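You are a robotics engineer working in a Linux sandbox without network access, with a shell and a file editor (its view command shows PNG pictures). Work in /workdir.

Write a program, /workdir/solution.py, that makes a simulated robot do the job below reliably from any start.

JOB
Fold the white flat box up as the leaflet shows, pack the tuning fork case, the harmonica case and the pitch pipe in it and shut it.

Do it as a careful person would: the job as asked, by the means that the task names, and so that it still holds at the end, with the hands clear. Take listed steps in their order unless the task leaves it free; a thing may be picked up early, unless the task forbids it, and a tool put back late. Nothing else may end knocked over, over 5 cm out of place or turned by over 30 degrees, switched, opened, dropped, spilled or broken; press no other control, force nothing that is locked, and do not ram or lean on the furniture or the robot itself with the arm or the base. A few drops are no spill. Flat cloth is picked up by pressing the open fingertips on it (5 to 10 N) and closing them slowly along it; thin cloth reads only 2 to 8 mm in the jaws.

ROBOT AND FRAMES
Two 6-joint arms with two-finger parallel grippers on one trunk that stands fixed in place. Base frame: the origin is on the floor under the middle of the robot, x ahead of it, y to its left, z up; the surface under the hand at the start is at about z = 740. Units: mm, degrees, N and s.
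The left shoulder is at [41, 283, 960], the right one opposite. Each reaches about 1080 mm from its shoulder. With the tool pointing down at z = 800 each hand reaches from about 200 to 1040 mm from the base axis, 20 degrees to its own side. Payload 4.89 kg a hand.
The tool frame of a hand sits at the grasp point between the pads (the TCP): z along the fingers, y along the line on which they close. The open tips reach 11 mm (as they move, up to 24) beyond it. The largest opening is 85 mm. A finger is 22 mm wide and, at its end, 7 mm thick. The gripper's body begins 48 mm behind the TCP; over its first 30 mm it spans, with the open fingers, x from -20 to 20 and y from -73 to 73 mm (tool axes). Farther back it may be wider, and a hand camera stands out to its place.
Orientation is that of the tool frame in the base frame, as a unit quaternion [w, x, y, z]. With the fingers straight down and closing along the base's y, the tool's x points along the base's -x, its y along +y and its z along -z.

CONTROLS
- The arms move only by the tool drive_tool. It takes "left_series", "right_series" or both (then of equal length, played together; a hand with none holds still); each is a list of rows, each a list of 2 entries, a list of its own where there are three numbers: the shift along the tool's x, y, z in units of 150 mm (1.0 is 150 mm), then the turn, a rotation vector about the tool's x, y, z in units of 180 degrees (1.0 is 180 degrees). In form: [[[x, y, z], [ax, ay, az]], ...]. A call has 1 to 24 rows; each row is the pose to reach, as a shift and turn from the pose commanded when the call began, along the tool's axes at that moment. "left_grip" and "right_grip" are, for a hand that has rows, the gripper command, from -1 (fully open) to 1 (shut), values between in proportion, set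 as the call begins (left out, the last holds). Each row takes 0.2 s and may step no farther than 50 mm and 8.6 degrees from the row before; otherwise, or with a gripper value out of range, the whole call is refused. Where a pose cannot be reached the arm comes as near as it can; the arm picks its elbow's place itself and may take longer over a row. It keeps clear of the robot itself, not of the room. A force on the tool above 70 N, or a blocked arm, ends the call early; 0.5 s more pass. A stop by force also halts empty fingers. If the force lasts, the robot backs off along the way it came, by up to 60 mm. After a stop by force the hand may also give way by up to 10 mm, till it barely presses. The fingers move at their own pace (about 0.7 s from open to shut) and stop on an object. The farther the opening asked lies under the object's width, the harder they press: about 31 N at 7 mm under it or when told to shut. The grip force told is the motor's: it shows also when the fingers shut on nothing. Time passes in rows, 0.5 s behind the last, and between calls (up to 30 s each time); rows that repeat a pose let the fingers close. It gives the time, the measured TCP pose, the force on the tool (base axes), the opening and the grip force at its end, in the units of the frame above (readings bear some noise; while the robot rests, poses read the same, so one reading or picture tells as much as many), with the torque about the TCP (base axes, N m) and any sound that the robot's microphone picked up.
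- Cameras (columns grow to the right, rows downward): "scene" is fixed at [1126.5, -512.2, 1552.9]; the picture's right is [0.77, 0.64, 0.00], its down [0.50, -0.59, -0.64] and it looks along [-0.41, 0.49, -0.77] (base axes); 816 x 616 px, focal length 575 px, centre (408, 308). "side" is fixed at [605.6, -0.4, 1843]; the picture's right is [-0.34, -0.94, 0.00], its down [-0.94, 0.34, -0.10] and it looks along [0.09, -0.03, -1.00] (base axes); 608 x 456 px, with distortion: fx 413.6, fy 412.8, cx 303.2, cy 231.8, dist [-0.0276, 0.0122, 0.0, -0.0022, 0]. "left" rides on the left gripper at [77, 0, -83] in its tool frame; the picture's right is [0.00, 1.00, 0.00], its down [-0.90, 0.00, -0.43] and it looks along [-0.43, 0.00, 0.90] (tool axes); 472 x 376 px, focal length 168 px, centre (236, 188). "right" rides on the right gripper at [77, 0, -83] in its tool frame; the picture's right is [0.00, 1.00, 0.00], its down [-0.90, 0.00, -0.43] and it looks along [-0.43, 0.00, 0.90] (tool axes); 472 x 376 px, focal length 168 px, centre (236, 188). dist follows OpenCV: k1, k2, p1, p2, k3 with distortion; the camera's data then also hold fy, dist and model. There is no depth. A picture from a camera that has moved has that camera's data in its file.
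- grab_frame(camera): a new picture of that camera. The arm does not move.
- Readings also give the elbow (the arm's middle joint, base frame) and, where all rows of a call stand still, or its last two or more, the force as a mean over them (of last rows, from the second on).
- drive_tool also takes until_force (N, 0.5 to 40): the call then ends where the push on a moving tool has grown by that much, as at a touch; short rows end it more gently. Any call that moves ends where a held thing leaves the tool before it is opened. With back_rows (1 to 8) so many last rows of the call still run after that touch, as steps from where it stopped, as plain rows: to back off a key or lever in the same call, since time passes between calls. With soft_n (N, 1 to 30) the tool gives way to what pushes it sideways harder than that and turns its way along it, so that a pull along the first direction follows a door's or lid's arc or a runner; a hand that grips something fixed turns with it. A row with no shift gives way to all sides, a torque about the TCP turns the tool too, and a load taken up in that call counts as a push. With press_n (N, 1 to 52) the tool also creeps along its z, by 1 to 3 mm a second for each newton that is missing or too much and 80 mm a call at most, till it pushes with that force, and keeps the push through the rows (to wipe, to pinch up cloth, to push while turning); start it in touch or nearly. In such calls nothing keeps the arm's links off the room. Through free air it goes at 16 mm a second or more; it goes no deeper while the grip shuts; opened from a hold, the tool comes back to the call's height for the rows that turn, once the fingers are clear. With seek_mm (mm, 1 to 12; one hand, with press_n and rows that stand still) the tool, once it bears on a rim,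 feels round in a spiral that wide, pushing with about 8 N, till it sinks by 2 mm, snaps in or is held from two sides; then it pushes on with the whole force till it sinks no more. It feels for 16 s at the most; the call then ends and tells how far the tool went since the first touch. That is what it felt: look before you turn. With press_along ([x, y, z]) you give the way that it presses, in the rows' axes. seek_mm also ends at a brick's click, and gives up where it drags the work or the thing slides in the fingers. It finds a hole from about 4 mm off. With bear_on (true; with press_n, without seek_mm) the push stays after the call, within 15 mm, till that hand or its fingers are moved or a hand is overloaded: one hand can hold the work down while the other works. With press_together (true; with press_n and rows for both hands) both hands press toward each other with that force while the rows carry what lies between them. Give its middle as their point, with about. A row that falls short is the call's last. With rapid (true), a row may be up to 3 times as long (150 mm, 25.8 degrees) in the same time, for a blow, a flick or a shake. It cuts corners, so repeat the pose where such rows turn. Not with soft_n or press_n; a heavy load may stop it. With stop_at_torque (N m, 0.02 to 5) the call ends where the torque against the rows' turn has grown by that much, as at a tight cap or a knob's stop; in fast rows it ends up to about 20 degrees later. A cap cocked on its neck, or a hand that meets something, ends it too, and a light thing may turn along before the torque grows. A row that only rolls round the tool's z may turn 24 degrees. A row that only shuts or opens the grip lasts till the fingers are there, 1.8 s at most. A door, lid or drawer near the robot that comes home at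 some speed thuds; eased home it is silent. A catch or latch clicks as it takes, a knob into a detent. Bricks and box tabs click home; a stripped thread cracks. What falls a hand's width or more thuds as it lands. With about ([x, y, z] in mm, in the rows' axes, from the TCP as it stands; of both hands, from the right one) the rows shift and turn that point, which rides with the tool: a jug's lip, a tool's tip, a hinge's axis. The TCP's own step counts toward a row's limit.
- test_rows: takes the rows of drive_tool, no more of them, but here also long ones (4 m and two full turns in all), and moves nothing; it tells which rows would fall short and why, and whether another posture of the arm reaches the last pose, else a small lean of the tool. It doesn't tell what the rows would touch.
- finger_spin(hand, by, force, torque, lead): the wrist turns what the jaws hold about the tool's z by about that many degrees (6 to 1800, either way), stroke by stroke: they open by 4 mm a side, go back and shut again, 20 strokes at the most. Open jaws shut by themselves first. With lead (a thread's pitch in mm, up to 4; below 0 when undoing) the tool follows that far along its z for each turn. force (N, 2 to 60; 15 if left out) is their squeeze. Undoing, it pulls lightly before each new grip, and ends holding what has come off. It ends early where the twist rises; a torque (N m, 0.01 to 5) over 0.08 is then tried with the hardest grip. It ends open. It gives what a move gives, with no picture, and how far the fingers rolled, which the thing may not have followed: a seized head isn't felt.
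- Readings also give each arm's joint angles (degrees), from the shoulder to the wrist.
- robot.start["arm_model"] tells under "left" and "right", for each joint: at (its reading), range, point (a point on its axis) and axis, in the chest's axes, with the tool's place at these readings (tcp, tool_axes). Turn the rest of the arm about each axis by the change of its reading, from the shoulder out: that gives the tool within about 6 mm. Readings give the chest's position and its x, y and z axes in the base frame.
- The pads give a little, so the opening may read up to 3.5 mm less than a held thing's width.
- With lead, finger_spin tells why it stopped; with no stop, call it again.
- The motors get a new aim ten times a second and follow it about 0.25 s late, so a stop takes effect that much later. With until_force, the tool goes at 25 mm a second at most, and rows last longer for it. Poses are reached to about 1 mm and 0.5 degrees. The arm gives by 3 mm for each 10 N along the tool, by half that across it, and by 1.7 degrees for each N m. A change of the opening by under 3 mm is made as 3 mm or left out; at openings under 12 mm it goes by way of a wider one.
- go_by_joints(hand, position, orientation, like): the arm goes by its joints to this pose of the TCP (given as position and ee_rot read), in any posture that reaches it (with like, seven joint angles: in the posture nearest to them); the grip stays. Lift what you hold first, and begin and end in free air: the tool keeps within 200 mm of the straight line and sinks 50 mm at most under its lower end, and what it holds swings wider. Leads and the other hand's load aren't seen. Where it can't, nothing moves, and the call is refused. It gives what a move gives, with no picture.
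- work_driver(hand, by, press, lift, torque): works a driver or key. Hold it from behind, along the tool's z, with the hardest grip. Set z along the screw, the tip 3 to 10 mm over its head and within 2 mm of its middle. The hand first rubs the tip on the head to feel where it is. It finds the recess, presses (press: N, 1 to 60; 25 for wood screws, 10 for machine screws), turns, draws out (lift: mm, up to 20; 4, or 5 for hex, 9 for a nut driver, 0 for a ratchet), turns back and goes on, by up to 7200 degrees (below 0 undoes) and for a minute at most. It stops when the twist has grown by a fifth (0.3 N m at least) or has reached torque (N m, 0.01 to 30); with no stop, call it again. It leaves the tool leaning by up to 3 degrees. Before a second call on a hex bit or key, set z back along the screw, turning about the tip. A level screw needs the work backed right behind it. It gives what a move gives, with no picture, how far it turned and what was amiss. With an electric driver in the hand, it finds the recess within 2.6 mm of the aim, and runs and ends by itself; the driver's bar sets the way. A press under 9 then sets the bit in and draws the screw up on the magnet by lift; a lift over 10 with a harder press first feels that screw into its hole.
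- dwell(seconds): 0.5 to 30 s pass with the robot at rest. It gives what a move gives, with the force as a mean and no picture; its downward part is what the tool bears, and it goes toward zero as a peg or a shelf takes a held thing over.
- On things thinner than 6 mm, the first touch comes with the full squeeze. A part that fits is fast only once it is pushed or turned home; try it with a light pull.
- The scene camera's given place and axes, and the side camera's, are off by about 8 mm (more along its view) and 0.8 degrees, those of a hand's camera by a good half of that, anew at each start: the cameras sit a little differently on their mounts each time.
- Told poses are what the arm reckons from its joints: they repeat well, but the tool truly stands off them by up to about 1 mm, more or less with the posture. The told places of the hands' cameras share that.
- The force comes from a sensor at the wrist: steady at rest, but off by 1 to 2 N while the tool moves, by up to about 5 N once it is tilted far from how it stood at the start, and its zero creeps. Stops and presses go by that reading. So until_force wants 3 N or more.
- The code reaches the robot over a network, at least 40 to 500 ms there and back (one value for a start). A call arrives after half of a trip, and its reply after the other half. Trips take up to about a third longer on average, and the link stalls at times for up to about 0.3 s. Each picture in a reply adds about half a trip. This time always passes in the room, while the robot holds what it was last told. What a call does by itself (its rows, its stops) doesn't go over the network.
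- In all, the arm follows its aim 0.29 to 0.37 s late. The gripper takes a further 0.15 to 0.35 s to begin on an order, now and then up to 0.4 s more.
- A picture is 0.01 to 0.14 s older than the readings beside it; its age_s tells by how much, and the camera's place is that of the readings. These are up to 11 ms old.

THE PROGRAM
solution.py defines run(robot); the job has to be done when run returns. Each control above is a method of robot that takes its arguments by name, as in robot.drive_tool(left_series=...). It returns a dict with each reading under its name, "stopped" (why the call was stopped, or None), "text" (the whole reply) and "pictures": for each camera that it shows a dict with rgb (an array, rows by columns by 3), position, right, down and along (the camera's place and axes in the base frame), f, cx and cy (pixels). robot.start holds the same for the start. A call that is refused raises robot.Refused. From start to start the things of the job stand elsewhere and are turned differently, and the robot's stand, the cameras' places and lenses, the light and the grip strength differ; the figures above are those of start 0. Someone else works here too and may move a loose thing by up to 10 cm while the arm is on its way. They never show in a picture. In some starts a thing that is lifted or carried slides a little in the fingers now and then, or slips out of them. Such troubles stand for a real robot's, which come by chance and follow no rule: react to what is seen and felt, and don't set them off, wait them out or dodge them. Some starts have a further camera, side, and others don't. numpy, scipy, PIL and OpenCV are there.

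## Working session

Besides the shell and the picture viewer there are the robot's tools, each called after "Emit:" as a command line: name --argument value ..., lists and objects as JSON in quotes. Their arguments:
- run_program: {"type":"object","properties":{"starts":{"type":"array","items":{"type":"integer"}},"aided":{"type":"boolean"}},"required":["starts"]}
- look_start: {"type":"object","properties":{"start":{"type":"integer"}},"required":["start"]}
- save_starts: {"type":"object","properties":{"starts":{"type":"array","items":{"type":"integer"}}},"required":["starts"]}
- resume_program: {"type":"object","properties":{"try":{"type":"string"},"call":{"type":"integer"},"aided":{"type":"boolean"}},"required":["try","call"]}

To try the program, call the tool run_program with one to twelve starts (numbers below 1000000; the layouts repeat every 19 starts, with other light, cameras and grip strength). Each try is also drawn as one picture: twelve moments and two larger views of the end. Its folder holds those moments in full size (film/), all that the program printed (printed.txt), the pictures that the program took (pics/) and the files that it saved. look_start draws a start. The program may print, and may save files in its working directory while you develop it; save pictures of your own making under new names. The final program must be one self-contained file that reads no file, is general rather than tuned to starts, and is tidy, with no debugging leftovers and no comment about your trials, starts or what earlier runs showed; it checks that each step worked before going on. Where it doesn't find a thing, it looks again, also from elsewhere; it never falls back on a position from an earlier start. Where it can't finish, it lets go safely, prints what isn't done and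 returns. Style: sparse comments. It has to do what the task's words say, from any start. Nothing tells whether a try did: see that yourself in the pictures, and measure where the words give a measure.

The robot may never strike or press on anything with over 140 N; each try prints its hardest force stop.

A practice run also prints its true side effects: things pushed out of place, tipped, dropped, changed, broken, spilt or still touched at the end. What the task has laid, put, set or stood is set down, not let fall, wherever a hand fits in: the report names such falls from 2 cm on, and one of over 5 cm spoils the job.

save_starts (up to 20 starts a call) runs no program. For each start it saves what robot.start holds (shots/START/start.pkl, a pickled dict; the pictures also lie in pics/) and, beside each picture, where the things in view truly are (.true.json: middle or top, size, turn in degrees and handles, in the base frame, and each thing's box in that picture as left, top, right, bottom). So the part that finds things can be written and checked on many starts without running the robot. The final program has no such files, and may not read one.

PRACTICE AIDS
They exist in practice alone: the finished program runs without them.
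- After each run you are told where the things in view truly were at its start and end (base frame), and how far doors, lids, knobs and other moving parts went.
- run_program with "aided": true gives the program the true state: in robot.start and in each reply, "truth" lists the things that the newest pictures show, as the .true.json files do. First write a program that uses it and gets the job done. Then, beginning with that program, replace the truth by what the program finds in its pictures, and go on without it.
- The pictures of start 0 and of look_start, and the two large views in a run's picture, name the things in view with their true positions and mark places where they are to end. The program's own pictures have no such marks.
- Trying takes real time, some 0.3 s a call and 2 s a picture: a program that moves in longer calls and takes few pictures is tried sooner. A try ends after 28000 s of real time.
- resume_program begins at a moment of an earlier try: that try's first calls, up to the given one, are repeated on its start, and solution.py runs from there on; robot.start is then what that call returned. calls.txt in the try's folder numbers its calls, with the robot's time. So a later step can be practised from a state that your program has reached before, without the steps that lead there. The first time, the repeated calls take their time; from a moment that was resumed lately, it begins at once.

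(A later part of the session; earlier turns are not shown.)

Emit:
run_program --starts '[96,97,98,102,104,105,106,107,108,110,111,113]' --aided true

```text
start 96: the program ran to its end; ended at 547 s after 292 calls; force stops 0; side effects: none; picture: runs/035_start96/film.png
truly, at the start (base frame, mm): white flat box middle [793.0, -28.0, 741.0], turned 26.0 degrees; tuning fork case middle [794.0, 371.0, 750.0], turned 103.0 degrees; white flat box inside top [792.0, -26.0, 743.0], turned 26.0 degrees; harmonica case middle [737.0, -357.0, 752.0], turned 173.0 degrees; pitch pipe middle [1031.0, -286.0, 749.0], turned -126.0 degrees; white flat box lid flap middle [659.0, 243.0, 741.0], turned to 0.0 degrees (shut 90.0, open 0.0); white flat box lid middle [701.0, 157.0, 741.0], turned to -0.0 degrees (shut 90.0, open 0.0); white flat box left front ear middle [733.0, -178.0, 741.0], turned to -0.0 degrees (shut 90.0, open 0.0); white flat box left lid wing middle [601.0, 110.0, 741.0], turned to 0.0 degrees (shut 90.0, open 0.0); white flat box right lid wing middle [799.0, 209.0, 741.0], turned to 0.0 degrees (shut 90.0, open 0.0); white flat box left side middle [685.0, -82.0, 741.0], turned to 0.0 degrees (shut 90.0, open 0.0); white flat box back wall middle [746.0, 67.0, 741.0], turned to -0.0 degrees (shut 90.0, open 0.0); white flat box left back ear middle [638.0, 13.0, 741.0], turned to 0.0 degrees (shut 90.0, open 0.0); white flat box inner wall middle [864.0, -171.0, 741.0], turned to -0.0 degrees (shut 90.0, open 0.0); white flat box wall top middle [852.0, -147.0, 741.0], turned to -0.0 degrees (shut 90.0, open 0.0); white flat box right back ear middle [854.0, 120.0, 741.0], turned to 0.0 degrees (shut 90.0, open 0.0)
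truly, at the end (base frame, mm): white flat box middle [719.0, -64.0, 741.0], turned -1.0 degrees; tuning fork case middle [708.0, -10.0, 753.0], turned 179.0 degrees; white flat box inside top [719.0, -62.0, 743.0], turned -1.0 degrees; harmonica case middle [686.0, -88.0, 755.0], turned 179.0 degrees; pitch pipe middle [774.0, -63.0, 752.0], turned -152.0 degrees; white flat box left front ear middle [651.0, -142.0, 766.0], turned to 89.6 degrees (shut 90.0, open 0.0); white flat box wall top middle [718.0, -143.0, 790.0], turned to 85.9 degrees (shut 90.0, open 0.0); white flat box front wall middle [718.0, -146.0, 766.0], turned to 89.4 degrees (shut 90.0, open 0.0); white flat box inner wall middle [718.0, -139.0, 766.0], turned to 93.2 degrees (shut 90.0, open 0.0); white flat box lid flap middle [718.0, -134.0, 763.0], turned to 84.8 degrees (shut 90.0, open 0.0); white flat box right front ear middle [786.0, -143.0, 766.0], turned to 89.6 degrees (shut 90.0, open 0.0); white flat box left side middle [623.0, -63.0, 766.0], turned to 89.9 degrees (shut 90.0, open 0.0); white flat box left lid wing middle [627.0, -58.0, 768.0], turned to 89.2 degrees (shut 90.0, open 0.0); white flat box lid middle [719.0, -57.0, 786.0], turned to 94.9 degrees (shut 90.0, open 0.0); white flat box left back ear middle [651.0, 15.0, 766.0], turned to 89.4 degrees (shut 90.0, open 0.0); white flat box back wall middle [720.0, 19.0, 766.0], turned to 87.5 degrees (shut 90.0, open 0.0)
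truly, parts that move: white flat box lid flap turns from 90 (shut) to 0 (open) degrees: 0 at the start, 0 to 113.4 on the way, 84.8 at the end; white flat box lid turns from 90 (shut) to 0 (open) degrees: -0 at the start, -0.8 to 95 on the way, 94.9 at the end; white flat box left front ear turns from 90 (shut) to 0 (open) degrees: -0 at the start, -77.7 to 145.5 on the way, 89.6 at the end; white flat box left lid wing turns from 90 (shut) to 0 (open) degrees: 0 at the start, 0 to 172 on the way, 89.2 at the end; white flat box right lid wing turns from 90 (shut) to 0 (open) degrees: 0 at the start, 0 to 172 on the way, 89.7 at the end; white flat box left side turns from 90 (shut) to 0 (open) degrees: 0 at the start, 0 to 161 on the way, 89.9 at the end; white flat box back wall turns from 90 (shut) to 0 (open) degrees: -0 at the start, -0.1 to 90.6 on the way, 87.5 at the end; white flat box left back ear turns from 90 (shut) to 0 (open) degrees: 0 at the start, -77.7 to 172 on the way, 89.4 at the end
  fold (96.5, -25) gave 0.3 False
The box is folded, packed and shut.
end #292 t547 cpu 11

start 97: the program ran to its end; ended at 178 s after 94 calls; force stops 1, the hardest at 70 N; side effects: none; picture: runs/035_start97/film.png
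truly, at the start (base frame, mm): white flat box middle [616.0, 74.0, 741.0], turned 179.0 degrees; tuning fork case middle [705.0, 345.0, 750.0], turned 167.0 degrees; white flat box inside top [616.0, 72.0, 743.0], turned 179.0 degrees; harmonica case middle [853.0, -453.0, 752.0], turned 176.0 degrees; pitch pipe middle [597.0, -407.0, 749.0], turned 2.0 degrees; white flat box inner wall middle [618.0, 234.0, 741.0], turned to 0.0 degrees (shut 90.0, open 0.0); white flat box wall top middle [618.0, 207.0, 741.0], turned to -0.0 degrees (shut 90.0, open 0.0); white flat box front wall middle [618.0, 179.0, 741.0], turned to -0.0 degrees (shut 90.0, open 0.0); white flat box left front ear middle [738.0, 179.0, 741.0], turned to -0.0 degrees (shut 90.0, open 0.0); white flat box right front ear middle [497.0, 183.0, 741.0], turned to -0.0 degrees (shut 90.0, open 0.0); white flat box lid flap middle [611.0, -229.0, 741.0], turned to 0.0 degrees (shut 90.0, open 0.0); white flat box left side middle [737.0, 72.0, 741.0], turned to 0.0 degrees (shut 90.0, open 0.0); white flat box lid middle [613.0, -133.0, 741.0], turned to 0.0 degrees (shut 90.0, open 0.0); white flat box right lid wing middle [502.0, -134.0, 741.0], turned to 0.0 degrees (shut 90.0, open 0.0); white flat box right side middle [495.0, 75.0, 741.0], turned to 0.0 degrees (shut 90.0, open 0.0); white flat box left lid wing middle [723.0, -138.0, 741.0], turned to 0.0 degrees (shut 90.0, open 0.0)
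truly, at the end (base frame, mm): white flat box middle [560.0, 81.0, 742.0], turned 180.0 degrees; tuning fork case middle [705.0, 345.0, 750.0], turned 167.0 degrees; white flat box inside top [560.0, 79.0, 743.0], turned 180.0 degrees; harmonica case middle [853.0, -453.0, 752.0], turned 176.0 degrees; pitch pipe middle [597.0, -407.0, 749.0], turned 2.0 degrees; white flat box inner wall middle [561.0, 241.0, 742.0], turned to 0.0 degrees (shut 90.0, open 0.0); white flat box lid flap middle [559.0, -221.0, 742.0], turned to 0.0 degrees (shut 90.0, open 0.0); white flat box wall top middle [561.0, 214.0, 742.0], turned to -0.0 degrees (shut 90.0, open 0.0); white flat box left front ear middle [636.0, 166.0, 772.0], turned to 76.2 degrees (shut 90.0, open 0.0); white flat box front wall middle [561.0, 187.0, 742.0], turned to -0.0 degrees (shut 90.0, open 0.0); white flat box right front ear middle [488.0, 166.0, 771.0], turned to 77.8 degrees (shut 90.0, open 0.0); white flat box lid middle [559.0, -125.0, 742.0], turned to -0.0 degrees (shut 90.0, open 0.0); white flat box left lid wing middle [670.0, -129.0, 742.0], turned to 0.0 degrees (shut 90.0, open 0.0); white flat box left side middle [663.0, 80.0, 765.0], turned to 76.3 degrees (shut 90.0, open 0.0); white flat box right lid wing middle [449.0, -128.0, 742.0], turned to 0.1 degrees (shut 90.0, open 0.0); white flat box right side middle [459.0, 82.0, 765.0], turned to 78.3 degrees (shut 90.0, open 0.0)
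truly, parts that move: white flat box inner wall turns from 90 (shut) to 0 (open) degrees: 0 at the start, 0 to 0.1 on the way, 0 at the end; white flat box wall top turns from 90 (shut) to 0 (open) degrees: -0 at the start, -0.1 to -0 on the way, -0 at the end; white flat box front wall turns from 90 (shut) to 0 (open) degrees: -0 at the start, -0 to 0.1 on the way, -0 at the end; white flat box left front ear turns from 90 (shut) to 0 (open) degrees: -0 at the start, -71.6 to 145.5 on the way, 76.2 at the end; white flat box right front ear turns from 90 (shut) to 0 (open) degrees: -0 at the start, -78.7 to 145.6 on the way, 77.8 at the end; white flat box lid flap turns from 90 (shut) to 0 (open) degrees: 0 at the start, 0 to 0 on the way, 0 at the end; white flat box left side turns from 90 (shut) to 0 (open) degrees: 0 at the start, 0 to 160.1 on the way, 76.3 at the end; white flat box lid turns from 90 (shut) to 0 (open) degrees: 0 at the start, -0.1 to 0 on the way, -0 at the end
  ! #90 fold_ears:961/fold_ear:952/grip:128 ['stopped in row 1 (left hand): the force on the tool passed its limit at 70 N (the readings are from after the stop); the commanded pose is now the mea']
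Stopped: a hand ran into something. Not done: fold the ears, fold the front wall, lock the inner wall, fold the wings and the flap, pack the things, raise the back wall, shut the lid
end #94 t178 cpu 6

start 98: the program ran to its end; ended at 563 s after 280 calls; force stops 0; side effects: none; picture: runs/035_start98/film.png
truly, at the start (base frame, mm): white flat box middle [706.0, -64.0, 741.0], turned 24.0 degrees; tuning fork case middle [860.0, 430.0, 750.0], turned -72.0 degrees; white flat box inside top [705.0, -63.0, 743.0], turned 24.0 degrees; harmonica case middle [746.0, -302.0, 752.0], turned 59.0 degrees; pitch pipe middle [854.0, -306.0, 749.0], turned 55.0 degrees; white flat box lid flap middle [583.0, 212.0, 741.0], turned to 0.0 degrees (shut 90.0, open 0.0); white flat box left lid wing middle [520.0, 82.0, 741.0], turned to 0.0 degrees (shut 90.0, open 0.0); white flat box lid middle [622.0, 124.0, 741.0], turned to -0.0 degrees (shut 90.0, open 0.0); white flat box left front ear middle [639.0, -211.0, 741.0], turned to -0.0 degrees (shut 90.0, open 0.0); white flat box right lid wing middle [722.0, 172.0, 741.0], turned to 0.0 degrees (shut 90.0, open 0.0); white flat box inner wall middle [770.0, -211.0, 741.0], turned to -0.0 degrees (shut 90.0, open 0.0); white flat box back wall middle [663.0, 32.0, 741.0], turned to -0.0 degrees (shut 90.0, open 0.0); white flat box left back ear middle [553.0, -17.0, 741.0], turned to 0.0 degrees (shut 90.0, open 0.0); white flat box wall top middle [759.0, -186.0, 741.0], turned to -0.0 degrees (shut 90.0, open 0.0); white flat box front wall middle [748.0, -161.0, 741.0], turned to -0.0 degrees (shut 90.0, open 0.0); white flat box left side middle [595.0, -113.0, 741.0], turned to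 0.0 degrees (shut 90.0, open 0.0)
truly, at the end (base frame, mm): white flat box middle [660.0, -63.0, 741.0], turned -1.0 degrees; tuning fork case middle [647.0, -10.0, 753.0], turned -1.0 degrees; white flat box inside top [660.0, -62.0, 743.0], turned -1.0 degrees; harmonica case middle [628.0, -88.0, 755.0], turned -1.0 degrees; pitch pipe middle [714.0, -63.0, 752.0], turned 29.0 degrees; white flat box wall top middle [658.0, -142.0, 790.0], turned to 86.0 degrees (shut 90.0, open 0.0); white flat box left front ear middle [591.0, -140.0, 765.0], turned to 89.6 degrees (shut 90.0, open 0.0); white flat box front wall middle [658.0, -145.0, 766.0], turned to 89.4 degrees (shut 90.0, open 0.0); white flat box inner wall middle [658.0, -138.0, 766.0], turned to 93.1 degrees (shut 90.0, open 0.0); white flat box lid flap middle [658.0, -134.0, 763.0], turned to 84.8 degrees (shut 90.0, open 0.0); white flat box right front ear middle [725.0, -143.0, 766.0], turned to 89.6 degrees (shut 90.0, open 0.0); white flat box lid middle [660.0, -56.0, 786.0], turned to 94.9 degrees (shut 90.0, open 0.0); white flat box left side middle [563.0, -62.0, 766.0], turned to 90.2 degrees (shut 90.0, open 0.0); white flat box left lid wing middle [568.0, -57.0, 768.0], turned to 89.5 degrees (shut 90.0, open 0.0); white flat box right side middle [756.0, -65.0, 766.0], turned to 89.8 degrees (shut 90.0, open 0.0); white flat box right lid wing middle [752.0, -60.0, 768.0], turned to 90.1 degrees (shut 90.0, open 0.0)
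truly, parts that move: white flat box lid flap turns from 90 (shut) to 0 (open) degrees: 0 at the start, 0 to 112.7 on the way, 84.8 at the end; white flat box left lid wing turns from 90 (shut) to 0 (open) degrees: 0 at the start, -0.1 to 171.4 on the way, 89.5 at the end; white flat box lid turns from 90 (shut) to 0 (open) degrees: -0 at the start, -0.9 to 95 on the way, 94.9 at the end; white flat box left front ear turns from 90 (shut) to 0 (open) degrees: -0 at the start, -78.1 to 145.3 on the way, 89.6 at the end; white flat box right lid wing turns from 90 (shut) to 0 (open) degrees: 0 at the start, 0 to 172 on the way, 90.1 at the end; white flat box inner wall turns from 90 (shut) to 0 (open) degrees: -0 at the start, -2.7 to 107.7 on the way, 93.1 at the end; white flat box back wall turns from 90 (shut) to 0 (open) degrees: -0 at the start, -0.1 to 90.6 on the way, 87.5 at the end; white flat box left back ear turns from 90 (shut) to 0 (open) degrees: 0 at the start, -78.1 to 172 on the way, 89.4 at the end
The box is folded, packed and shut.
end #280 t563 cpu 11

start 102: the program ran to its end; ended at 491 s after 283 calls; force stops 0; side effects: none; picture: runs/035_start102/film.png
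truly, at the start (base frame, mm): white flat box middle [736.0, -9.0, 741.0], turned -14.0 degrees; tuning fork case middle [824.0, 396.0, 750.0], turned 172.0 degrees; white flat box inside top [736.0, -7.0, 743.0], turned -14.0 degrees; harmonica case middle [831.0, -275.0, 752.0], turned 70.0 degrees; pitch pipe middle [659.0, -227.0, 749.0], turned -35.0 degrees; white flat box inner wall middle [698.0, -165.0, 741.0], turned to 0.0 degrees (shut 90.0, open 0.0); white flat box wall top middle [704.0, -138.0, 741.0], turned to -0.0 degrees (shut 90.0, open 0.0); white flat box left lid wing middle [678.0, 220.0, 741.0], turned to 0.0 degrees (shut 90.0, open 0.0); white flat box right front ear middle [827.0, -142.0, 741.0], turned to -0.0 degrees (shut 90.0, open 0.0); white flat box front wall middle [711.0, -112.0, 741.0], turned to -0.0 degrees (shut 90.0, open 0.0); white flat box left back ear middle [644.0, 122.0, 741.0], turned to 0.0 degrees (shut 90.0, open 0.0); white flat box left front ear middle [593.0, -85.0, 741.0], turned to -0.0 degrees (shut 90.0, open 0.0); white flat box lid middle [784.0, 191.0, 741.0], turned to 0.0 degrees (shut 90.0, open 0.0); white flat box lid flap middle [807.0, 285.0, 741.0], turned to 0.0 degrees (shut 90.0, open 0.0); white flat box right side middle [853.0, -38.0, 741.0], turned to 0.0 degrees (shut 90.0, open 0.0); white flat box back wall middle [761.0, 94.0, 741.0], turned to -0.0 degrees (shut 90.0, open 0.0)
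truly, at the end (base frame, mm): white flat box middle [652.0, -11.0, 741.0], turned -1.0 degrees; tuning fork case middle [639.0, 43.0, 753.0], turned 180.0 degrees; white flat box inside top [652.0, -10.0, 743.0], turned -1.0 degrees; harmonica case middle [620.0, -35.0, 755.0], turned -1.0 degrees; pitch pipe middle [705.0, -9.0, 752.0], turned -64.0 degrees; white flat box wall top middle [651.0, -90.0, 790.0], turned to 86.4 degrees (shut 90.0, open 0.0); white flat box left front ear middle [583.0, -89.0, 766.0], turned to 89.6 degrees (shut 90.0, open 0.0); white flat box front wall middle [651.0, -93.0, 766.0], turned to 89.4 degrees (shut 90.0, open 0.0); white flat box inner wall middle [651.0, -86.0, 766.0], turned to 92.7 degrees (shut 90.0, open 0.0); white flat box lid flap middle [651.0, -81.0, 763.0], turned to 84.7 degrees (shut 90.0, open 0.0); white flat box left back ear middle [583.0, 68.0, 766.0], turned to 89.4 degrees (shut 90.0, open 0.0); white flat box back wall middle [653.0, 71.0, 766.0], turned to 87.5 degrees (shut 90.0, open 0.0); white flat box right front ear middle [718.0, -91.0, 766.0], turned to 89.6 degrees (shut 90.0, open 0.0); white flat box right back ear middle [722.0, 66.0, 766.0], turned to 89.5 degrees (shut 90.0, open 0.0); white flat box lid middle [652.0, -4.0, 786.0], turned to 94.9 degrees (shut 90.0, open 0.0); white flat box left side middle [555.0, -10.0, 766.0], turned to 89.8 degrees (shut 90.0, open 0.0)
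truly, parts that move: white flat box inner wall turns from 90 (shut) to 0 (open) degrees: 0 at the start, 0 to 107.3 on the way, 92.7 at the end; white flat box wall top turns from 90 (shut) to 0 (open) degrees: -0 at the start, -0.1 to 98.4 on the way, 86.4 at the end; white flat box left lid wing turns from 90 (shut) to 0 (open) degrees: 0 at the start, -0.1 to 172 on the way, 89.3 at the end; white flat box right front ear turns from 90 (shut) to 0 (open) degrees: -0 at the start, -74 to 145.4 on the way, 89.6 at the end; white flat box front wall turns from 90 (shut) to 0 (open) degrees: -0 at the start, -0 to 91.1 on the way, 89.4 at the end; white flat box left back ear turns from 90 (shut) to 0 (open) degrees: 0 at the start, -78.9 to 172 on the way, 89.4 at the end; white flat box left front ear turns from 90 (shut) to 0 (open) degrees: -0 at the start, -78.9 to 144.6 on the way, 89.6 at the end; white flat box lid turns from 90 (shut) to 0 (open) degrees: 0 at the start, -1.1 to 95 on the way, 94.9 at the end
The box is folded, packed and shut.
end #283 t491 cpu 12

start 104: the program ran to its end; ended at 568 s after 296 calls; force stops 0; side effects: none; picture: runs/035_start104/film.png
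truly, at the start (base frame, mm): white flat box middle [789.0, 48.0, 741.0], turned 13.0 degrees; tuning fork case middle [644.0, 455.0, 750.0], turned -6.0 degrees; white flat box inside top [789.0, 49.0, 743.0], turned 13.0 degrees; harmonica case middle [750.0, -268.0, 752.0], turned -18.0 degrees; pitch pipe middle [562.0, -186.0, 749.0], turned 150.0 degrees; white flat box left lid wing middle [634.0, 226.0, 741.0], turned to 0.0 degrees (shut 90.0, open 0.0); white flat box lid flap middle [720.0, 342.0, 741.0], turned to 0.0 degrees (shut 90.0, open 0.0); white flat box lid middle [742.0, 249.0, 741.0], turned to 0.0 degrees (shut 90.0, open 0.0); white flat box left back ear middle [648.0, 123.0, 741.0], turned to 0.0 degrees (shut 90.0, open 0.0); white flat box left front ear middle [697.0, -84.0, 741.0], turned to -0.0 degrees (shut 90.0, open 0.0); white flat box back wall middle [765.0, 151.0, 741.0], turned to -0.0 degrees (shut 90.0, open 0.0); white flat box inner wall middle [826.0, -108.0, 741.0], turned to 0.0 degrees (shut 90.0, open 0.0); white flat box wall top middle [820.0, -82.0, 741.0], turned to -0.0 degrees (shut 90.0, open 0.0); white flat box right lid wing middle [849.0, 277.0, 741.0], turned to 0.0 degrees (shut 90.0, open 0.0); white flat box left side middle [672.0, 20.0, 741.0], turned to 0.0 degrees (shut 90.0, open 0.0); white flat box front wall middle [814.0, -55.0, 741.0], turned to -0.0 degrees (shut 90.0, open 0.0)
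truly, at the end (base frame, mm): white flat box middle [611.0, -14.0, 741.0], turned 1.0 degrees; tuning fork case middle [598.0, 38.0, 753.0], turned 1.0 degrees; white flat box inside top [611.0, -12.0, 743.0], turned 1.0 degrees; harmonica case middle [580.0, -41.0, 755.0], turned 0.0 degrees; pitch pipe middle [665.0, -12.0, 752.0], turned 125.0 degrees; white flat box wall top middle [612.0, -92.0, 790.0], turned to 85.7 degrees (shut 90.0, open 0.0); white flat box front wall middle [612.0, -95.0, 766.0], turned to 89.4 degrees (shut 90.0, open 0.0); white flat box inner wall middle [612.0, -88.0, 766.0], turned to 93.4 degrees (shut 90.0, open 0.0); white flat box left front ear middle [545.0, -93.0, 765.0], turned to 89.6 degrees (shut 90.0, open 0.0); white flat box lid flap middle [612.0, -84.0, 763.0], turned to 84.7 degrees (shut 90.0, open 0.0); white flat box right front ear middle [679.0, -91.0, 766.0], turned to 89.6 degrees (shut 90.0, open 0.0); white flat box back wall middle [610.0, 69.0, 766.0], turned to 87.5 degrees (shut 90.0, open 0.0); white flat box left back ear middle [541.0, 64.0, 765.0], turned to 89.4 degrees (shut 90.0, open 0.0); white flat box right back ear middle [680.0, 66.0, 765.0], turned to 89.4 degrees (shut 90.0, open 0.0); white flat box lid middle [611.0, -7.0, 786.0], turned to 94.9 degrees (shut 90.0, open 0.0); white flat box left side middle [515.0, -15.0, 766.0], turned to 90.4 degrees (shut 90.0, open 0.0)
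truly, parts that move: white flat box left lid wing turns from 90 (shut) to 0 (open) degrees: 0 at the start, 0 to 172 on the way, 89.9 at the end; white flat box lid flap turns from 90 (shut) to 0 (open) degrees: 0 at the start, 0 to 113.4 on the way, 84.7 at the end; white flat box lid turns from 90 (shut) to 0 (open) degrees: 0 at the start, -0.8 to 95 on the way, 94.9 at the end; white flat box left back ear turns from 90 (shut) to 0 (open) degrees: 0 at the start, -78.9 to 172 on the way, 89.4 at the end; white flat box left front ear turns from 90 (shut) to 0 (open) degrees: -0 at the start, -78.9 to 146.9 on the way, 89.6 at the end; white flat box back wall turns from 90 (shut) to 0 (open) degrees: -0 at the start, -0.1 to 90.6 on the way, 87.5 at the end; white flat box inner wall turns from 90 (shut) to 0 (open) degrees: 0 at the start, -0.3 to 108.7 on the way, 93.4 at the end; white flat box wall top turns from 90 (shut) to 0 (open) degrees: -0 at the start, -0.1 to 98.7 on the way, 85.7 at the end
  fold (0, 282.6) gave 0.5 False
The box is folded, packed and shut.
end #296 t568 cpu 12

start 105: the program ran to its end; ended at 461 s after 264 calls; force stops 0; side effects: none; picture: runs/035_start105/film.png
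truly, at the start (base frame, mm): white flat box middle [649.0, -17.0, 741.0], turned -15.0 degrees; tuning fork case middle [699.0, 382.0, 750.0], turned 119.0 degrees; white flat box inside top [649.0, -15.0, 743.0], turned -15.0 degrees; harmonica case middle [569.0, -386.0, 752.0], turned -131.0 degrees; pitch pipe middle [712.0, -326.0, 749.0], turned 158.0 degrees; white flat box left back ear middle [560.0, 117.0, 741.0], turned to 0.0 degrees (shut 90.0, open 0.0); white flat box left lid wing middle [597.0, 214.0, 741.0], turned to 0.0 degrees (shut 90.0, open 0.0); white flat box inner wall middle [607.0, -171.0, 741.0], turned to 0.0 degrees (shut 90.0, open 0.0); white flat box left side middle [532.0, 15.0, 741.0], turned to 0.0 degrees (shut 90.0, open 0.0); white flat box back wall middle [676.0, 86.0, 741.0], turned to -0.0 degrees (shut 90.0, open 0.0); white flat box wall top middle [614.0, -145.0, 741.0], turned to -0.0 degrees (shut 90.0, open 0.0); white flat box lid middle [703.0, 183.0, 741.0], turned to 0.0 degrees (shut 90.0, open 0.0); white flat box front wall middle [621.0, -119.0, 741.0], turned to -0.0 degrees (shut 90.0, open 0.0); white flat box left front ear middle [504.0, -89.0, 741.0], turned to -0.0 degrees (shut 90.0, open 0.0); white flat box lid flap middle [728.0, 275.0, 741.0], turned to 0.0 degrees (shut 90.0, open 0.0); white flat box right front ear middle [737.0, -152.0, 741.0], turned to -0.0 degrees (shut 90.0, open 0.0)
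truly, at the end (base frame, mm): white flat box middle [554.0, -20.0, 741.0], turned -1.0 degrees; tuning fork case middle [542.0, 31.0, 753.0], turned 179.0 degrees; white flat box inside top [554.0, -19.0, 743.0], turned -1.0 degrees; harmonica case middle [522.0, -47.0, 755.0], turned 179.0 degrees; pitch pipe middle [608.0, -19.0, 752.0], turned 132.0 degrees; white flat box wall top middle [553.0, -99.0, 790.0], turned to 86.6 degrees (shut 90.0, open 0.0); white flat box right front ear middle [620.0, -100.0, 765.0], turned to 89.6 degrees (shut 90.0, open 0.0); white flat box front wall middle [553.0, -102.0, 766.0], turned to 89.4 degrees (shut 90.0, open 0.0); white flat box inner wall middle [553.0, -95.0, 766.0], turned to 92.5 degrees (shut 90.0, open 0.0); white flat box lid flap middle [553.0, -90.0, 763.0], turned to 84.7 degrees (shut 90.0, open 0.0); white flat box left front ear middle [486.0, -98.0, 765.0], turned to 89.6 degrees (shut 90.0, open 0.0); white flat box back wall middle [555.0, 62.0, 766.0], turned to 87.5 degrees (shut 90.0, open 0.0); white flat box right back ear middle [624.0, 57.0, 765.0], turned to 89.4 degrees (shut 90.0, open 0.0); white flat box left back ear middle [486.0, 59.0, 765.0], turned to 89.4 degrees (shut 90.0, open 0.0); white flat box lid middle [554.0, -13.0, 786.0], turned to 94.9 degrees (shut 90.0, open 0.0); white flat box right side middle [650.0, -22.0, 766.0], turned to 90.1 degrees (shut 90.0, open 0.0)
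truly, parts that move: white flat box left back ear turns from 90 (shut) to 0 (open) degrees: 0 at the start, -78.9 to 172 on the way, 89.4 at the end; white flat box left lid wing turns from 90 (shut) to 0 (open) degrees: 0 at the start, 0 to 172 on the way, 89.4 at the end; white flat box inner wall turns from 90 (shut) to 0 (open) degrees: 0 at the start, -0.1 to 107.5 on the way, 92.5 at the end; white flat box left side turns from 90 (shut) to 0 (open) degrees: 0 at the start, -1.4 to 161.5 on the way, 90.3 at the end; white flat box back wall turns from 90 (shut) to 0 (open) degrees: -0 at the start, -0.1 to 90.6 on the way, 87.5 at the end; white flat box wall top turns from 90 (shut) to 0 (open) degrees: -0 at the start, -0.1 to 98.7 on the way, 86.6 at the end; white flat box lid turns from 90 (shut) to 0 (open) degrees: 0 at the start, -0.8 to 95 on the way, 94.9 at the end; white flat box front wall turns from 90 (shut) to 0 (open) degrees: -0 at the start, -0 to 91.1 on the way, 89.4 at the end
The box is folded, packed and shut.
end #264 t461 cpu 10

start 106: the program ran to its end; ended at 502 s after 285 calls; force stops 0; side effects: none; picture: runs/035_start106/film.png
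truly, at the start (base frame, mm): white flat box middle [626.0, -86.0, 741.0], turned 6.0 degrees; tuning fork case middle [589.0, 314.0, 750.0], turned -156.0 degrees; white flat box inside top [625.0, -84.0, 743.0], turned 6.0 degrees; harmonica case middle [631.0, -410.0, 752.0], turned -2.0 degrees; pitch pipe middle [814.0, -390.0, 749.0], turned -133.0 degrees; white flat box lid flap middle [591.0, 214.0, 741.0], turned to 0.0 degrees (shut 90.0, open 0.0); white flat box right lid wing middle [712.0, 134.0, 741.0], turned to 0.0 degrees (shut 90.0, open 0.0); white flat box lid middle [602.0, 119.0, 741.0], turned to 0.0 degrees (shut 90.0, open 0.0); white flat box inner wall middle [644.0, -245.0, 741.0], turned to 0.0 degrees (shut 90.0, open 0.0); white flat box right back ear middle [733.0, 32.0, 741.0], turned to 0.0 degrees (shut 90.0, open 0.0); white flat box left lid wing middle [492.0, 109.0, 741.0], turned to 0.0 degrees (shut 90.0, open 0.0); white flat box back wall middle [614.0, 19.0, 741.0], turned to -0.0 degrees (shut 90.0, open 0.0); white flat box wall top middle [641.0, -218.0, 741.0], turned to -0.0 degrees (shut 90.0, open 0.0); white flat box front wall middle [637.0, -191.0, 741.0], turned to -0.0 degrees (shut 90.0, open 0.0); white flat box left front ear middle [518.0, -206.0, 741.0], turned to -0.0 degrees (shut 90.0, open 0.0); white flat box right front ear middle [757.0, -179.0, 741.0], turned to -0.0 degrees (shut 90.0, open 0.0)
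truly, at the end (base frame, mm): white flat box middle [557.0, -81.0, 741.0], turned 0.0 degrees; tuning fork case middle [544.0, -29.0, 753.0], turned -180.0 degrees; white flat box inside top [557.0, -79.0, 743.0], turned 0.0 degrees; harmonica case middle [525.0, -107.0, 755.0], turned 1.0 degrees; pitch pipe middle [610.0, -79.0, 752.0], turned -157.0 degrees; white flat box wall top middle [558.0, -160.0, 790.0], turned to 86.0 degrees (shut 90.0, open 0.0); white flat box front wall middle [558.0, -163.0, 766.0], turned to 89.4 degrees (shut 90.0, open 0.0); white flat box right front ear middle [625.0, -159.0, 766.0], turned to 89.6 degrees (shut 90.0, open 0.0); white flat box inner wall middle [558.0, -156.0, 766.0], turned to 93.2 degrees (shut 90.0, open 0.0); white flat box lid flap middle [558.0, -151.0, 763.0], turned to 84.8 degrees (shut 90.0, open 0.0); white flat box left front ear middle [490.0, -160.0, 766.0], turned to 89.6 degrees (shut 90.0, open 0.0); white flat box lid middle [557.0, -74.0, 786.0], turned to 94.9 degrees (shut 90.0, open 0.0); white flat box right side middle [654.0, -80.0, 766.0], turned to 89.7 degrees (shut 90.0, open 0.0); white flat box right lid wing middle [649.0, -76.0, 768.0], turned to 89.9 degrees (shut 90.0, open 0.0); white flat box left side middle [461.0, -82.0, 766.0], turned to 89.9 degrees (shut 90.0, open 0.0); white flat box left lid wing middle [465.0, -77.0, 768.0], turned to 89.6 degrees (shut 90.0, open 0.0)
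truly, parts that move: white flat box lid flap turns from 90 (shut) to 0 (open) degrees: 0 at the start, 0 to 112.5 on the way, 84.8 at the end; white flat box right lid wing turns from 90 (shut) to 0 (open) degrees: 0 at the start, 0 to 172 on the way, 89.9 at the end; white flat box lid turns from 90 (shut) to 0 (open) degrees: 0 at the start, -0.7 to 95 on the way, 94.9 at the end; white flat box inner wall turns from 90 (shut) to 0 (open) degrees: 0 at the start, -2.3 to 107.7 on the way, 93.2 at the end; white flat box right back ear turns from 90 (shut) to 0 (open) degrees: 0 at the start, -76.4 to 172 on the way, 89.4 at the end; white flat box left lid wing turns from 90 (shut) to 0 (open) degrees: 0 at the start, -0.1 to 172 on the way, 89.6 at the end; white flat box back wall turns from 90 (shut) to 0 (open) degrees: -0 at the start, -0.1 to 90.6 on the way, 87.5 at the end; white flat box wall top turns from 90 (shut) to 0 (open) degrees: -0 at the start, -0.1 to 98.5 on the way, 86 at the end
The box is folded, packed and shut.
end #285 t502 cpu 12

start 107: the program ran to its end; ended at 529 s after 274 calls; force stops 0; side effects: none; picture: runs/035_start107/film.png
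truly, at the start (base frame, mm): white flat box middle [651.0, 56.0, 741.0], turned 158.0 degrees; tuning fork case middle [744.0, 345.0, 750.0], turned -178.0 degrees; white flat box inside top [651.0, 54.0, 743.0], turned 158.0 degrees; harmonica case middle [672.0, -348.0, 752.0], turned -60.0 degrees; pitch pipe middle [783.0, -339.0, 749.0], turned -75.0 degrees; white flat box lid flap middle [536.0, -224.0, 741.0], turned to 0.0 degrees (shut 90.0, open 0.0); white flat box inner wall middle [712.0, 204.0, 741.0], turned to -0.0 degrees (shut 90.0, open 0.0); white flat box wall top middle [702.0, 179.0, 741.0], turned to -0.0 degrees (shut 90.0, open 0.0); white flat box front wall middle [691.0, 154.0, 741.0], turned to -0.0 degrees (shut 90.0, open 0.0); white flat box right front ear middle [581.0, 201.0, 741.0], turned to -0.0 degrees (shut 90.0, open 0.0); white flat box left lid wing middle [674.0, -180.0, 741.0], turned to 0.0 degrees (shut 90.0, open 0.0); white flat box lid middle [573.0, -135.0, 741.0], turned to -0.0 degrees (shut 90.0, open 0.0); white flat box left front ear middle [804.0, 109.0, 741.0], turned to -0.0 degrees (shut 90.0, open 0.0); white flat box right lid wing middle [469.0, -96.0, 741.0], turned to 0.0 degrees (shut 90.0, open 0.0); white flat box right side middle [540.0, 102.0, 741.0], turned to 0.0 degrees (shut 90.0, open 0.0); white flat box back wall middle [611.0, -42.0, 741.0], turned to -0.0 degrees (shut 90.0, open 0.0)
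truly, at the end (base frame, mm): white flat box middle [609.0, 75.0, 741.0], turned -180.0 degrees; tuning fork case middle [595.0, 23.0, 753.0], turned -180.0 degrees; white flat box inside top [609.0, 73.0, 743.0], turned -180.0 degrees; harmonica case middle [582.0, 100.0, 755.0], turned 0.0 degrees; pitch pipe middle [663.0, 73.0, 752.0], turned -50.0 degrees; white flat box wall top middle [609.0, 153.0, 790.0], turned to 86.7 degrees (shut 90.0, open 0.0); white flat box front wall middle [609.0, 157.0, 766.0], turned to 89.4 degrees (shut 90.0, open 0.0); white flat box inner wall middle [609.0, 150.0, 766.0], turned to 92.5 degrees (shut 90.0, open 0.0); white flat box right front ear middle [542.0, 153.0, 765.0], turned to 89.6 degrees (shut 90.0, open 0.0); white flat box lid flap middle [609.0, 145.0, 763.0], turned to 84.8 degrees (shut 90.0, open 0.0); white flat box left front ear middle [676.0, 154.0, 765.0], turned to 89.6 degrees (shut 90.0, open 0.0); white flat box lid middle [609.0, 68.0, 786.0], turned to 94.9 degrees (shut 90.0, open 0.0); white flat box right side middle [513.0, 74.0, 766.0], turned to 90.3 degrees (shut 90.0, open 0.0); white flat box right lid wing middle [517.0, 70.0, 768.0], turned to 90.0 degrees (shut 90.0, open 0.0); white flat box left side middle [706.0, 75.0, 766.0], turned to 90.1 degrees (shut 90.0, open 0.0); white flat box left lid wing middle [701.0, 71.0, 768.0], turned to 90.2 degrees (shut 90.0, open 0.0)
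truly, parts that move: white flat box lid flap turns from 90 (shut) to 0 (open) degrees: 0 at the start, 0 to 113 on the way, 84.8 at the end; white flat box inner wall turns from 90 (shut) to 0 (open) degrees: -0 at the start, -0.6 to 107.9 on the way, 92.5 at the end; white flat box wall top turns from 90 (shut) to 0 (open) degrees: -0 at the start, -0.1 to 98.6 on the way, 86.7 at the end; white flat box front wall turns from 90 (shut) to 0 (open) degrees: -0 at the start, -0 to 91.2 on the way, 89.4 at the end; white flat box right front ear turns from 90 (shut) to 0 (open) degrees: -0 at the start, -78.9 to 147.2 on the way, 89.6 at the end; white flat box left lid wing turns from 90 (shut) to 0 (open) degrees: 0 at the start, 0 to 172 on the way, 90.2 at the end; white flat box lid turns from 90 (shut) to 0 (open) degrees: -0 at the start, -0.8 to 95 on the way, 94.9 at the end; white flat box left front ear turns from 90 (shut) to 0 (open) degrees: -0 at the start, -74.4 to 147.4 on the way, 89.6 at the end
The box is folded, packed and shut.
end #274 t529 cpu 11

start 108: the program ran to its end; ended at 581 s after 273 calls; force stops 0; side effects: none; picture: runs/035_start108/film.png
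truly, at the start (base frame, mm): white flat box middle [755.0, -45.0, 741.0], turned 8.0 degrees; tuning fork case middle [769.0, 392.0, 750.0], turned -100.0 degrees; white flat box inside top [755.0, -43.0, 743.0], turned 8.0 degrees; harmonica case middle [716.0, -313.0, 752.0], turned -62.0 degrees; pitch pipe middle [832.0, -331.0, 749.0], turned -161.0 degrees; white flat box lid flap middle [712.0, 254.0, 741.0], turned to 0.0 degrees (shut 90.0, open 0.0); white flat box lid middle [726.0, 159.0, 741.0], turned to 0.0 degrees (shut 90.0, open 0.0); white flat box left lid wing middle [616.0, 146.0, 741.0], turned to 0.0 degrees (shut 90.0, open 0.0); white flat box right lid wing middle [834.0, 178.0, 741.0], turned to 0.0 degrees (shut 90.0, open 0.0); white flat box back wall middle [740.0, 60.0, 741.0], turned to -0.0 degrees (shut 90.0, open 0.0); white flat box left back ear middle [621.0, 42.0, 741.0], turned to 0.0 degrees (shut 90.0, open 0.0); white flat box right back ear middle [859.0, 76.0, 741.0], turned to 0.0 degrees (shut 90.0, open 0.0); white flat box left front ear middle [651.0, -169.0, 741.0], turned to -0.0 degrees (shut 90.0, open 0.0); white flat box inner wall middle [778.0, -204.0, 741.0], turned to 0.0 degrees (shut 90.0, open 0.0); white flat box left side middle [636.0, -62.0, 741.0], turned to 0.0 degrees (shut 90.0, open 0.0); white flat box wall top middle [774.0, -177.0, 741.0], turned to -0.0 degrees (shut 90.0, open 0.0)
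truly, at the end (base frame, mm): white flat box middle [607.0, -29.0, 741.0], turned 1.0 degrees; tuning fork case middle [592.0, 20.0, 753.0], turned -179.0 degrees; white flat box inside top [607.0, -27.0, 743.0], turned 1.0 degrees; harmonica case middle [574.0, -56.0, 755.0], turned 1.0 degrees; pitch pipe middle [661.0, -28.0, 752.0], turned 175.0 degrees; white flat box wall top middle [608.0, -107.0, 790.0], turned to 86.9 degrees (shut 90.0, open 0.0); white flat box front wall middle [608.0, -111.0, 766.0], turned to 89.4 degrees (shut 90.0, open 0.0); white flat box inner wall middle [607.0, -103.0, 766.0], turned to 92.2 degrees (shut 90.0, open 0.0); white flat box left front ear middle [540.0, -108.0, 765.0], turned to 89.6 degrees (shut 90.0, open 0.0); white flat box lid flap middle [607.0, -99.0, 763.0], turned to 84.7 degrees (shut 90.0, open 0.0); white flat box right front ear middle [675.0, -106.0, 766.0], turned to 89.6 degrees (shut 90.0, open 0.0); white flat box back wall middle [606.0, 54.0, 766.0], turned to 87.5 degrees (shut 90.0, open 0.0); white flat box left back ear middle [536.0, 49.0, 765.0], turned to 89.4 degrees (shut 90.0, open 0.0); white flat box right back ear middle [675.0, 51.0, 766.0], turned to 89.4 degrees (shut 90.0, open 0.0); white flat box lid middle [606.0, -22.0, 786.0], turned to 94.9 degrees (shut 90.0, open 0.0); white flat box left side middle [510.0, -30.0, 766.0], turned to 90.2 degrees (shut 90.0, open 0.0)
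truly, parts that move: white flat box lid flap turns from 90 (shut) to 0 (open) degrees: 0 at the start, 0 to 114.2 on the way, 84.7 at the end; white flat box lid turns from 90 (shut) to 0 (open) degrees: 0 at the start, -0.7 to 95 on the way, 94.9 at the end; white flat box left lid wing turns from 90 (shut) to 0 (open) degrees: 0 at the start, -0.2 to 172 on the way, 90.4 at the end; white flat box right lid wing turns from 90 (shut) to 0 (open) degrees: 0 at the start, 0 to 172 on the way, 88.7 at the end; white flat box back wall turns from 90 (shut) to 0 (open) degrees: -0 at the start, -0.1 to 90.7 on the way, 87.5 at the end; white flat box left back ear turns from 90 (shut) to 0 (open) degrees: 0 at the start, -78.9 to 172 on the way, 89.4 at the end; white flat box right back ear turns from 90 (shut) to 0 (open) degrees: 0 at the start, -74 to 172 on the way, 89.4 at the end; white flat box left front ear turns from 90 (shut) to 0 (open) degrees: -0 at the start, -78.9 to 145.2 on the way, 89.6 at the end
  ! #189 pack:803/carry:749/bring:738 ['stopped in row 14 (left hand): the held thing left the tool; the commanded pose is now the measured one']
  slipped
The box is folded, packed and shut.
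end #273 t581 cpu 11

start 110: the program ran to its end; ended at 476 s after 264 calls; force stops 0; side effects: none; picture: runs/035_start110/film.png
truly, at the start (base frame, mm): white flat box middle [747.0, -39.0, 741.0], turned 12.0 degrees; tuning fork case middle [679.0, 365.0, 750.0], turned 150.0 degrees; white flat box inside top [747.0, -38.0, 743.0], turned 12.0 degrees; harmonica case middle [703.0, -301.0, 752.0], turned -176.0 degrees; pitch pipe middle [877.0, -372.0, 749.0], turned -166.0 degrees; white flat box left lid wing middle [595.0, 142.0, 741.0], turned to 0.0 degrees (shut 90.0, open 0.0); white flat box left back ear middle [607.0, 38.0, 741.0], turned to 0.0 degrees (shut 90.0, open 0.0); white flat box lid middle [704.0, 162.0, 741.0], turned to 0.0 degrees (shut 90.0, open 0.0); white flat box back wall middle [725.0, 64.0, 741.0], turned to -0.0 degrees (shut 90.0, open 0.0); white flat box left front ear middle [652.0, -170.0, 741.0], turned to -0.0 degrees (shut 90.0, open 0.0); white flat box lid flap middle [684.0, 256.0, 741.0], turned to 0.0 degrees (shut 90.0, open 0.0); white flat box left side middle [629.0, -65.0, 741.0], turned to 0.0 degrees (shut 90.0, open 0.0); white flat box inner wall middle [781.0, -196.0, 741.0], turned to 0.0 degrees (shut 90.0, open 0.0); white flat box wall top middle [775.0, -170.0, 741.0], turned to -0.0 degrees (shut 90.0, open 0.0); white flat box front wall middle [769.0, -143.0, 741.0], turned to -0.0 degrees (shut 90.0, open 0.0); white flat box right lid wing middle [811.0, 188.0, 741.0], turned to 0.0 degrees (shut 90.0, open 0.0)
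truly, at the end (base frame, mm): white flat box middle [661.0, -41.0, 741.0], turned 1.0 degrees; tuning fork case middle [646.0, 11.0, 753.0], turned -179.0 degrees; white flat box inside top [661.0, -39.0, 743.0], turned 1.0 degrees; harmonica case middle [629.0, -67.0, 755.0], turned -179.0 degrees; pitch pipe middle [715.0, -38.0, 752.0], turned 169.0 degrees; white flat box wall top middle [662.0, -119.0, 790.0], turned to 85.0 degrees (shut 90.0, open 0.0); white flat box left front ear middle [595.0, -120.0, 766.0], turned to 89.6 degrees (shut 90.0, open 0.0); white flat box front wall middle [662.0, -122.0, 766.0], turned to 89.4 degrees (shut 90.0, open 0.0); white flat box inner wall middle [662.0, -115.0, 767.0], turned to 94.1 degrees (shut 90.0, open 0.0); white flat box lid flap middle [662.0, -111.0, 763.0], turned to 84.8 degrees (shut 90.0, open 0.0); white flat box right front ear middle [729.0, -118.0, 766.0], turned to 89.6 degrees (shut 90.0, open 0.0); white flat box left side middle [564.0, -42.0, 766.0], turned to 89.7 degrees (shut 90.0, open 0.0); white flat box lid middle [661.0, -33.0, 786.0], turned to 94.9 degrees (shut 90.0, open 0.0); white flat box left lid wing middle [568.0, -37.0, 768.0], turned to 89.0 degrees (shut 90.0, open 0.0); white flat box left back ear middle [590.0, 37.0, 766.0], turned to 89.4 degrees (shut 90.0, open 0.0); white flat box back wall middle [659.0, 42.0, 766.0], turned to 87.5 degrees (shut 90.0, open 0.0)
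truly, parts that move: white flat box left lid wing turns from 90 (shut) to 0 (open) degrees: 0 at the start, 0 to 172 on the way, 89 at the end; white flat box left back ear turns from 90 (shut) to 0 (open) degrees: 0 at the start, -78.5 to 172 on the way, 89.4 at the end; white flat box lid turns from 90 (shut) to 0 (open) degrees: 0 at the start, -0.7 to 95 on the way, 94.9 at the end; white flat box back wall turns from 90 (shut) to 0 (open) degrees: -0 at the start, -0.1 to 90.6 on the way, 87.5 at the end; white flat box left front ear turns from 90 (shut) to 0 (open) degrees: -0 at the start, -78.5 to 146.9 on the way, 89.6 at the end; white flat box lid flap turns from 90 (shut) to 0 (open) degrees: 0 at the start, 0 to 112 on the way, 84.8 at the end; white flat box left side turns from 90 (shut) to 0 (open) degrees: 0 at the start, -0.6 to 161.2 on the way, 89.7 at the end; white flat box inner wall turns from 90 (shut) to 0 (open) degrees: 0 at the start, 0 to 108.6 on the way, 94.1 at the end
The box is folded, packed and shut.
end #264 t476 cpu 10

start 111: the program ran to its end; ended at 635 s after 295 calls; force stops 0; side effects: none; picture: runs/035_start111/film.png
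truly, at the start (base frame, mm): white flat box middle [692.0, 88.0, 741.0], turned -158.0 degrees; tuning fork case middle [834.0, 394.0, 750.0], turned 114.0 degrees; white flat box inside top [693.0, 87.0, 743.0], turned -158.0 degrees; harmonica case middle [972.0, -353.0, 752.0], turned -104.0 degrees; pitch pipe middle [803.0, -354.0, 749.0], turned 147.0 degrees; white flat box inner wall middle [631.0, 236.0, 741.0], turned to 0.0 degrees (shut 90.0, open 0.0); white flat box wall top middle [641.0, 212.0, 741.0], turned to -0.0 degrees (shut 90.0, open 0.0); white flat box right lid wing middle [670.0, -147.0, 741.0], turned to 0.0 degrees (shut 90.0, open 0.0); white flat box front wall middle [652.0, 186.0, 741.0], turned to -0.0 degrees (shut 90.0, open 0.0); white flat box right front ear middle [540.0, 142.0, 741.0], turned to -0.0 degrees (shut 90.0, open 0.0); white flat box left front ear middle [762.0, 234.0, 741.0], turned to -0.0 degrees (shut 90.0, open 0.0); white flat box right back ear middle [621.0, -55.0, 741.0], turned to 0.0 degrees (shut 90.0, open 0.0); white flat box lid flap middle [807.0, -191.0, 741.0], turned to 0.0 degrees (shut 90.0, open 0.0); white flat box lid middle [771.0, -102.0, 741.0], turned to 0.0 degrees (shut 90.0, open 0.0); white flat box right side middle [580.0, 42.0, 741.0], turned to 0.0 degrees (shut 90.0, open 0.0); white flat box left side middle [804.0, 134.0, 741.0], turned to 0.0 degrees (shut 90.0, open 0.0)
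truly, at the end (base frame, mm): white flat box middle [660.0, 81.0, 741.0], turned -179.0 degrees; tuning fork case middle [648.0, 29.0, 753.0], turned -180.0 degrees; white flat box inside top [660.0, 80.0, 743.0], turned -179.0 degrees; harmonica case middle [627.0, 107.0, 755.0], turned -179.0 degrees; pitch pipe middle [714.0, 81.0, 752.0], turned 172.0 degrees; white flat box wall top middle [659.0, 160.0, 790.0], turned to 82.3 degrees (shut 90.0, open 0.0); white flat box right front ear middle [592.0, 159.0, 766.0], turned to 89.6 degrees (shut 90.0, open 0.0); white flat box front wall middle [659.0, 163.0, 766.0], turned to 89.4 degrees (shut 90.0, open 0.0); white flat box inner wall middle [659.0, 156.0, 767.0], turned to 96.8 degrees (shut 90.0, open 0.0); white flat box lid flap middle [659.0, 151.0, 763.0], turned to 84.8 degrees (shut 90.0, open 0.0); white flat box left front ear middle [726.0, 161.0, 766.0], turned to 89.6 degrees (shut 90.0, open 0.0); white flat box lid middle [660.0, 74.0, 786.0], turned to 94.9 degrees (shut 90.0, open 0.0); white flat box right side middle [564.0, 80.0, 766.0], turned to 89.9 degrees (shut 90.0, open 0.0); white flat box right lid wing middle [568.0, 75.0, 768.0], turned to 90.7 degrees (shut 90.0, open 0.0); white flat box left side middle [757.0, 83.0, 766.0], turned to 89.7 degrees (shut 90.0, open 0.0); white flat box left lid wing middle [752.0, 78.0, 768.0], turned to 90.8 degrees (shut 90.0, open 0.0)
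truly, parts that move: white flat box inner wall turns from 90 (shut) to 0 (open) degrees: 0 at the start, -1.6 to 108.5 on the way, 96.8 at the end; white flat box wall top turns from 90 (shut) to 0 (open) degrees: -0 at the start, -0 to 98.5 on the way, 82.3 at the end; white flat box right lid wing turns from 90 (shut) to 0 (open) degrees: 0 at the start, 0 to 172 on the way, 90.7 at the end; white flat box front wall turns from 90 (shut) to 0 (open) degrees: -0 at the start, -0 to 91 on the way, 89.4 at the end; white flat box right front ear turns from 90 (shut) to 0 (open) degrees: -0 at the start, -78.9 to 145.2 on the way, 89.6 at the end; white flat box left front ear turns from 90 (shut) to 0 (open) degrees: -0 at the start, -72.9 to 144.1 on the way, 89.6 at the end; white flat box right back ear turns from 90 (shut) to 0 (open) degrees: 0 at the start, -78.9 to 172 on the way, 89.4 at the end; white flat box lid flap turns from 90 (shut) to 0 (open) degrees: 0 at the start, 0 to 111.9 on the way, 84.8 at the end
  ! #225 pack:803/carry:749/bring:738 ['stopped in row 5 (right hand): the held thing left the tool; the commanded pose is now the measured one']
  slipped
The box is folded, packed and shut.
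end #295 t635 cpu 12

start 113: the program ran to its end; ended at 521 s after 283 calls; force stops 0; side effects: none; picture: runs/035_start113/film.png
truly, at the start (base frame, mm): white flat box middle [621.0, 124.0, 741.0], turned -165.0 degrees; tuning fork case middle [794.0, 427.0, 750.0], turned 116.0 degrees; white flat box inside top [622.0, 123.0, 743.0], turned -165.0 degrees; harmonica case middle [620.0, -300.0, 752.0], turned -79.0 degrees; pitch pipe middle [857.0, -231.0, 749.0], turned -31.0 degrees; white flat box lid flap middle [700.0, -167.0, 741.0], turned to 0.0 degrees (shut 90.0, open 0.0); white flat box right lid wing middle [569.0, -107.0, 741.0], turned to 0.0 degrees (shut 90.0, open 0.0); white flat box lid middle [675.0, -75.0, 741.0], turned to 0.0 degrees (shut 90.0, open 0.0); white flat box right front ear middle [477.0, 197.0, 741.0], turned to -0.0 degrees (shut 90.0, open 0.0); white flat box front wall middle [594.0, 227.0, 741.0], turned to -0.0 degrees (shut 90.0, open 0.0); white flat box wall top middle [587.0, 253.0, 741.0], turned to -0.0 degrees (shut 90.0, open 0.0); white flat box inner wall middle [580.0, 279.0, 741.0], turned to 0.0 degrees (shut 90.0, open 0.0); white flat box left lid wing middle [783.0, -49.0, 741.0], turned to 0.0 degrees (shut 90.0, open 0.0); white flat box right side middle [505.0, 93.0, 741.0], turned to 0.0 degrees (shut 90.0, open 0.0); white flat box right back ear middle [532.0, -9.0, 741.0], turned to 0.0 degrees (shut 90.0, open 0.0); white flat box back wall middle [649.0, 22.0, 741.0], turned to -0.0 degrees (shut 90.0, open 0.0)
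truly, at the end (base frame, mm): white flat box middle [556.0, 79.0, 741.0], turned -180.0 degrees; tuning fork case middle [543.0, 27.0, 753.0], turned 180.0 degrees; white flat box inside top [556.0, 77.0, 743.0], turned -180.0 degrees; harmonica case middle [525.0, 104.0, 755.0], turned 0.0 degrees; pitch pipe middle [609.0, 76.0, 752.0], turned -6.0 degrees; white flat box wall top middle [555.0, 158.0, 790.0], turned to 86.9 degrees (shut 90.0, open 0.0); white flat box left front ear middle [623.0, 158.0, 766.0], turned to 89.6 degrees (shut 90.0, open 0.0); white flat box front wall middle [555.0, 161.0, 766.0], turned to 89.4 degrees (shut 90.0, open 0.0); white flat box inner wall middle [555.0, 154.0, 766.0], turned to 92.3 degrees (shut 90.0, open 0.0); white flat box lid flap middle [555.0, 149.0, 763.0], turned to 84.7 degrees (shut 90.0, open 0.0); white flat box right front ear middle [488.0, 157.0, 765.0], turned to 89.6 degrees (shut 90.0, open 0.0); white flat box lid middle [556.0, 72.0, 786.0], turned to 94.9 degrees (shut 90.0, open 0.0); white flat box left side middle [652.0, 79.0, 766.0], turned to 89.7 degrees (shut 90.0, open 0.0); white flat box left lid wing middle [648.0, 75.0, 768.0], turned to 89.6 degrees (shut 90.0, open 0.0); white flat box right side middle [459.0, 79.0, 766.0], turned to 90.1 degrees (shut 90.0, open 0.0); white flat box right lid wing middle [464.0, 74.0, 768.0], turned to 89.6 degrees (shut 90.0, open 0.0)
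truly, parts that move: white flat box lid flap turns from 90 (shut) to 0 (open) degrees: 0 at the start, 0 to 114.4 on the way, 84.7 at the end; white flat box right lid wing turns from 90 (shut) to 0 (open) degrees: 0 at the start, -0.1 to 172 on the way, 89.6 at the end; white flat box lid turns from 90 (shut) to 0 (open) degrees: 0 at the start, -0.8 to 95 on the way, 94.9 at the end; white flat box right front ear turns from 90 (shut) to 0 (open) degrees: -0 at the start, -78.9 to 146.3 on the way, 89.6 at the end; white flat box front wall turns from 90 (shut) to 0 (open) degrees: -0 at the start, -0 to 91.1 on the way, 89.4 at the end; white flat box wall top turns from 90 (shut) to 0 (open) degrees: -0 at the start, -0.1 to 98.5 on the way, 86.9 at the end; white flat box inner wall turns from 90 (shut) to 0 (open) degrees: 0 at the start, 0 to 108.4 on the way, 92.3 at the end; white flat box left lid wing turns from 90 (shut) to 0 (open) degrees: 0 at the start, 0 to 172 on the way, 89.6 at the end
The box is folded, packed and shut.
end #283 t521 cpu 11
```

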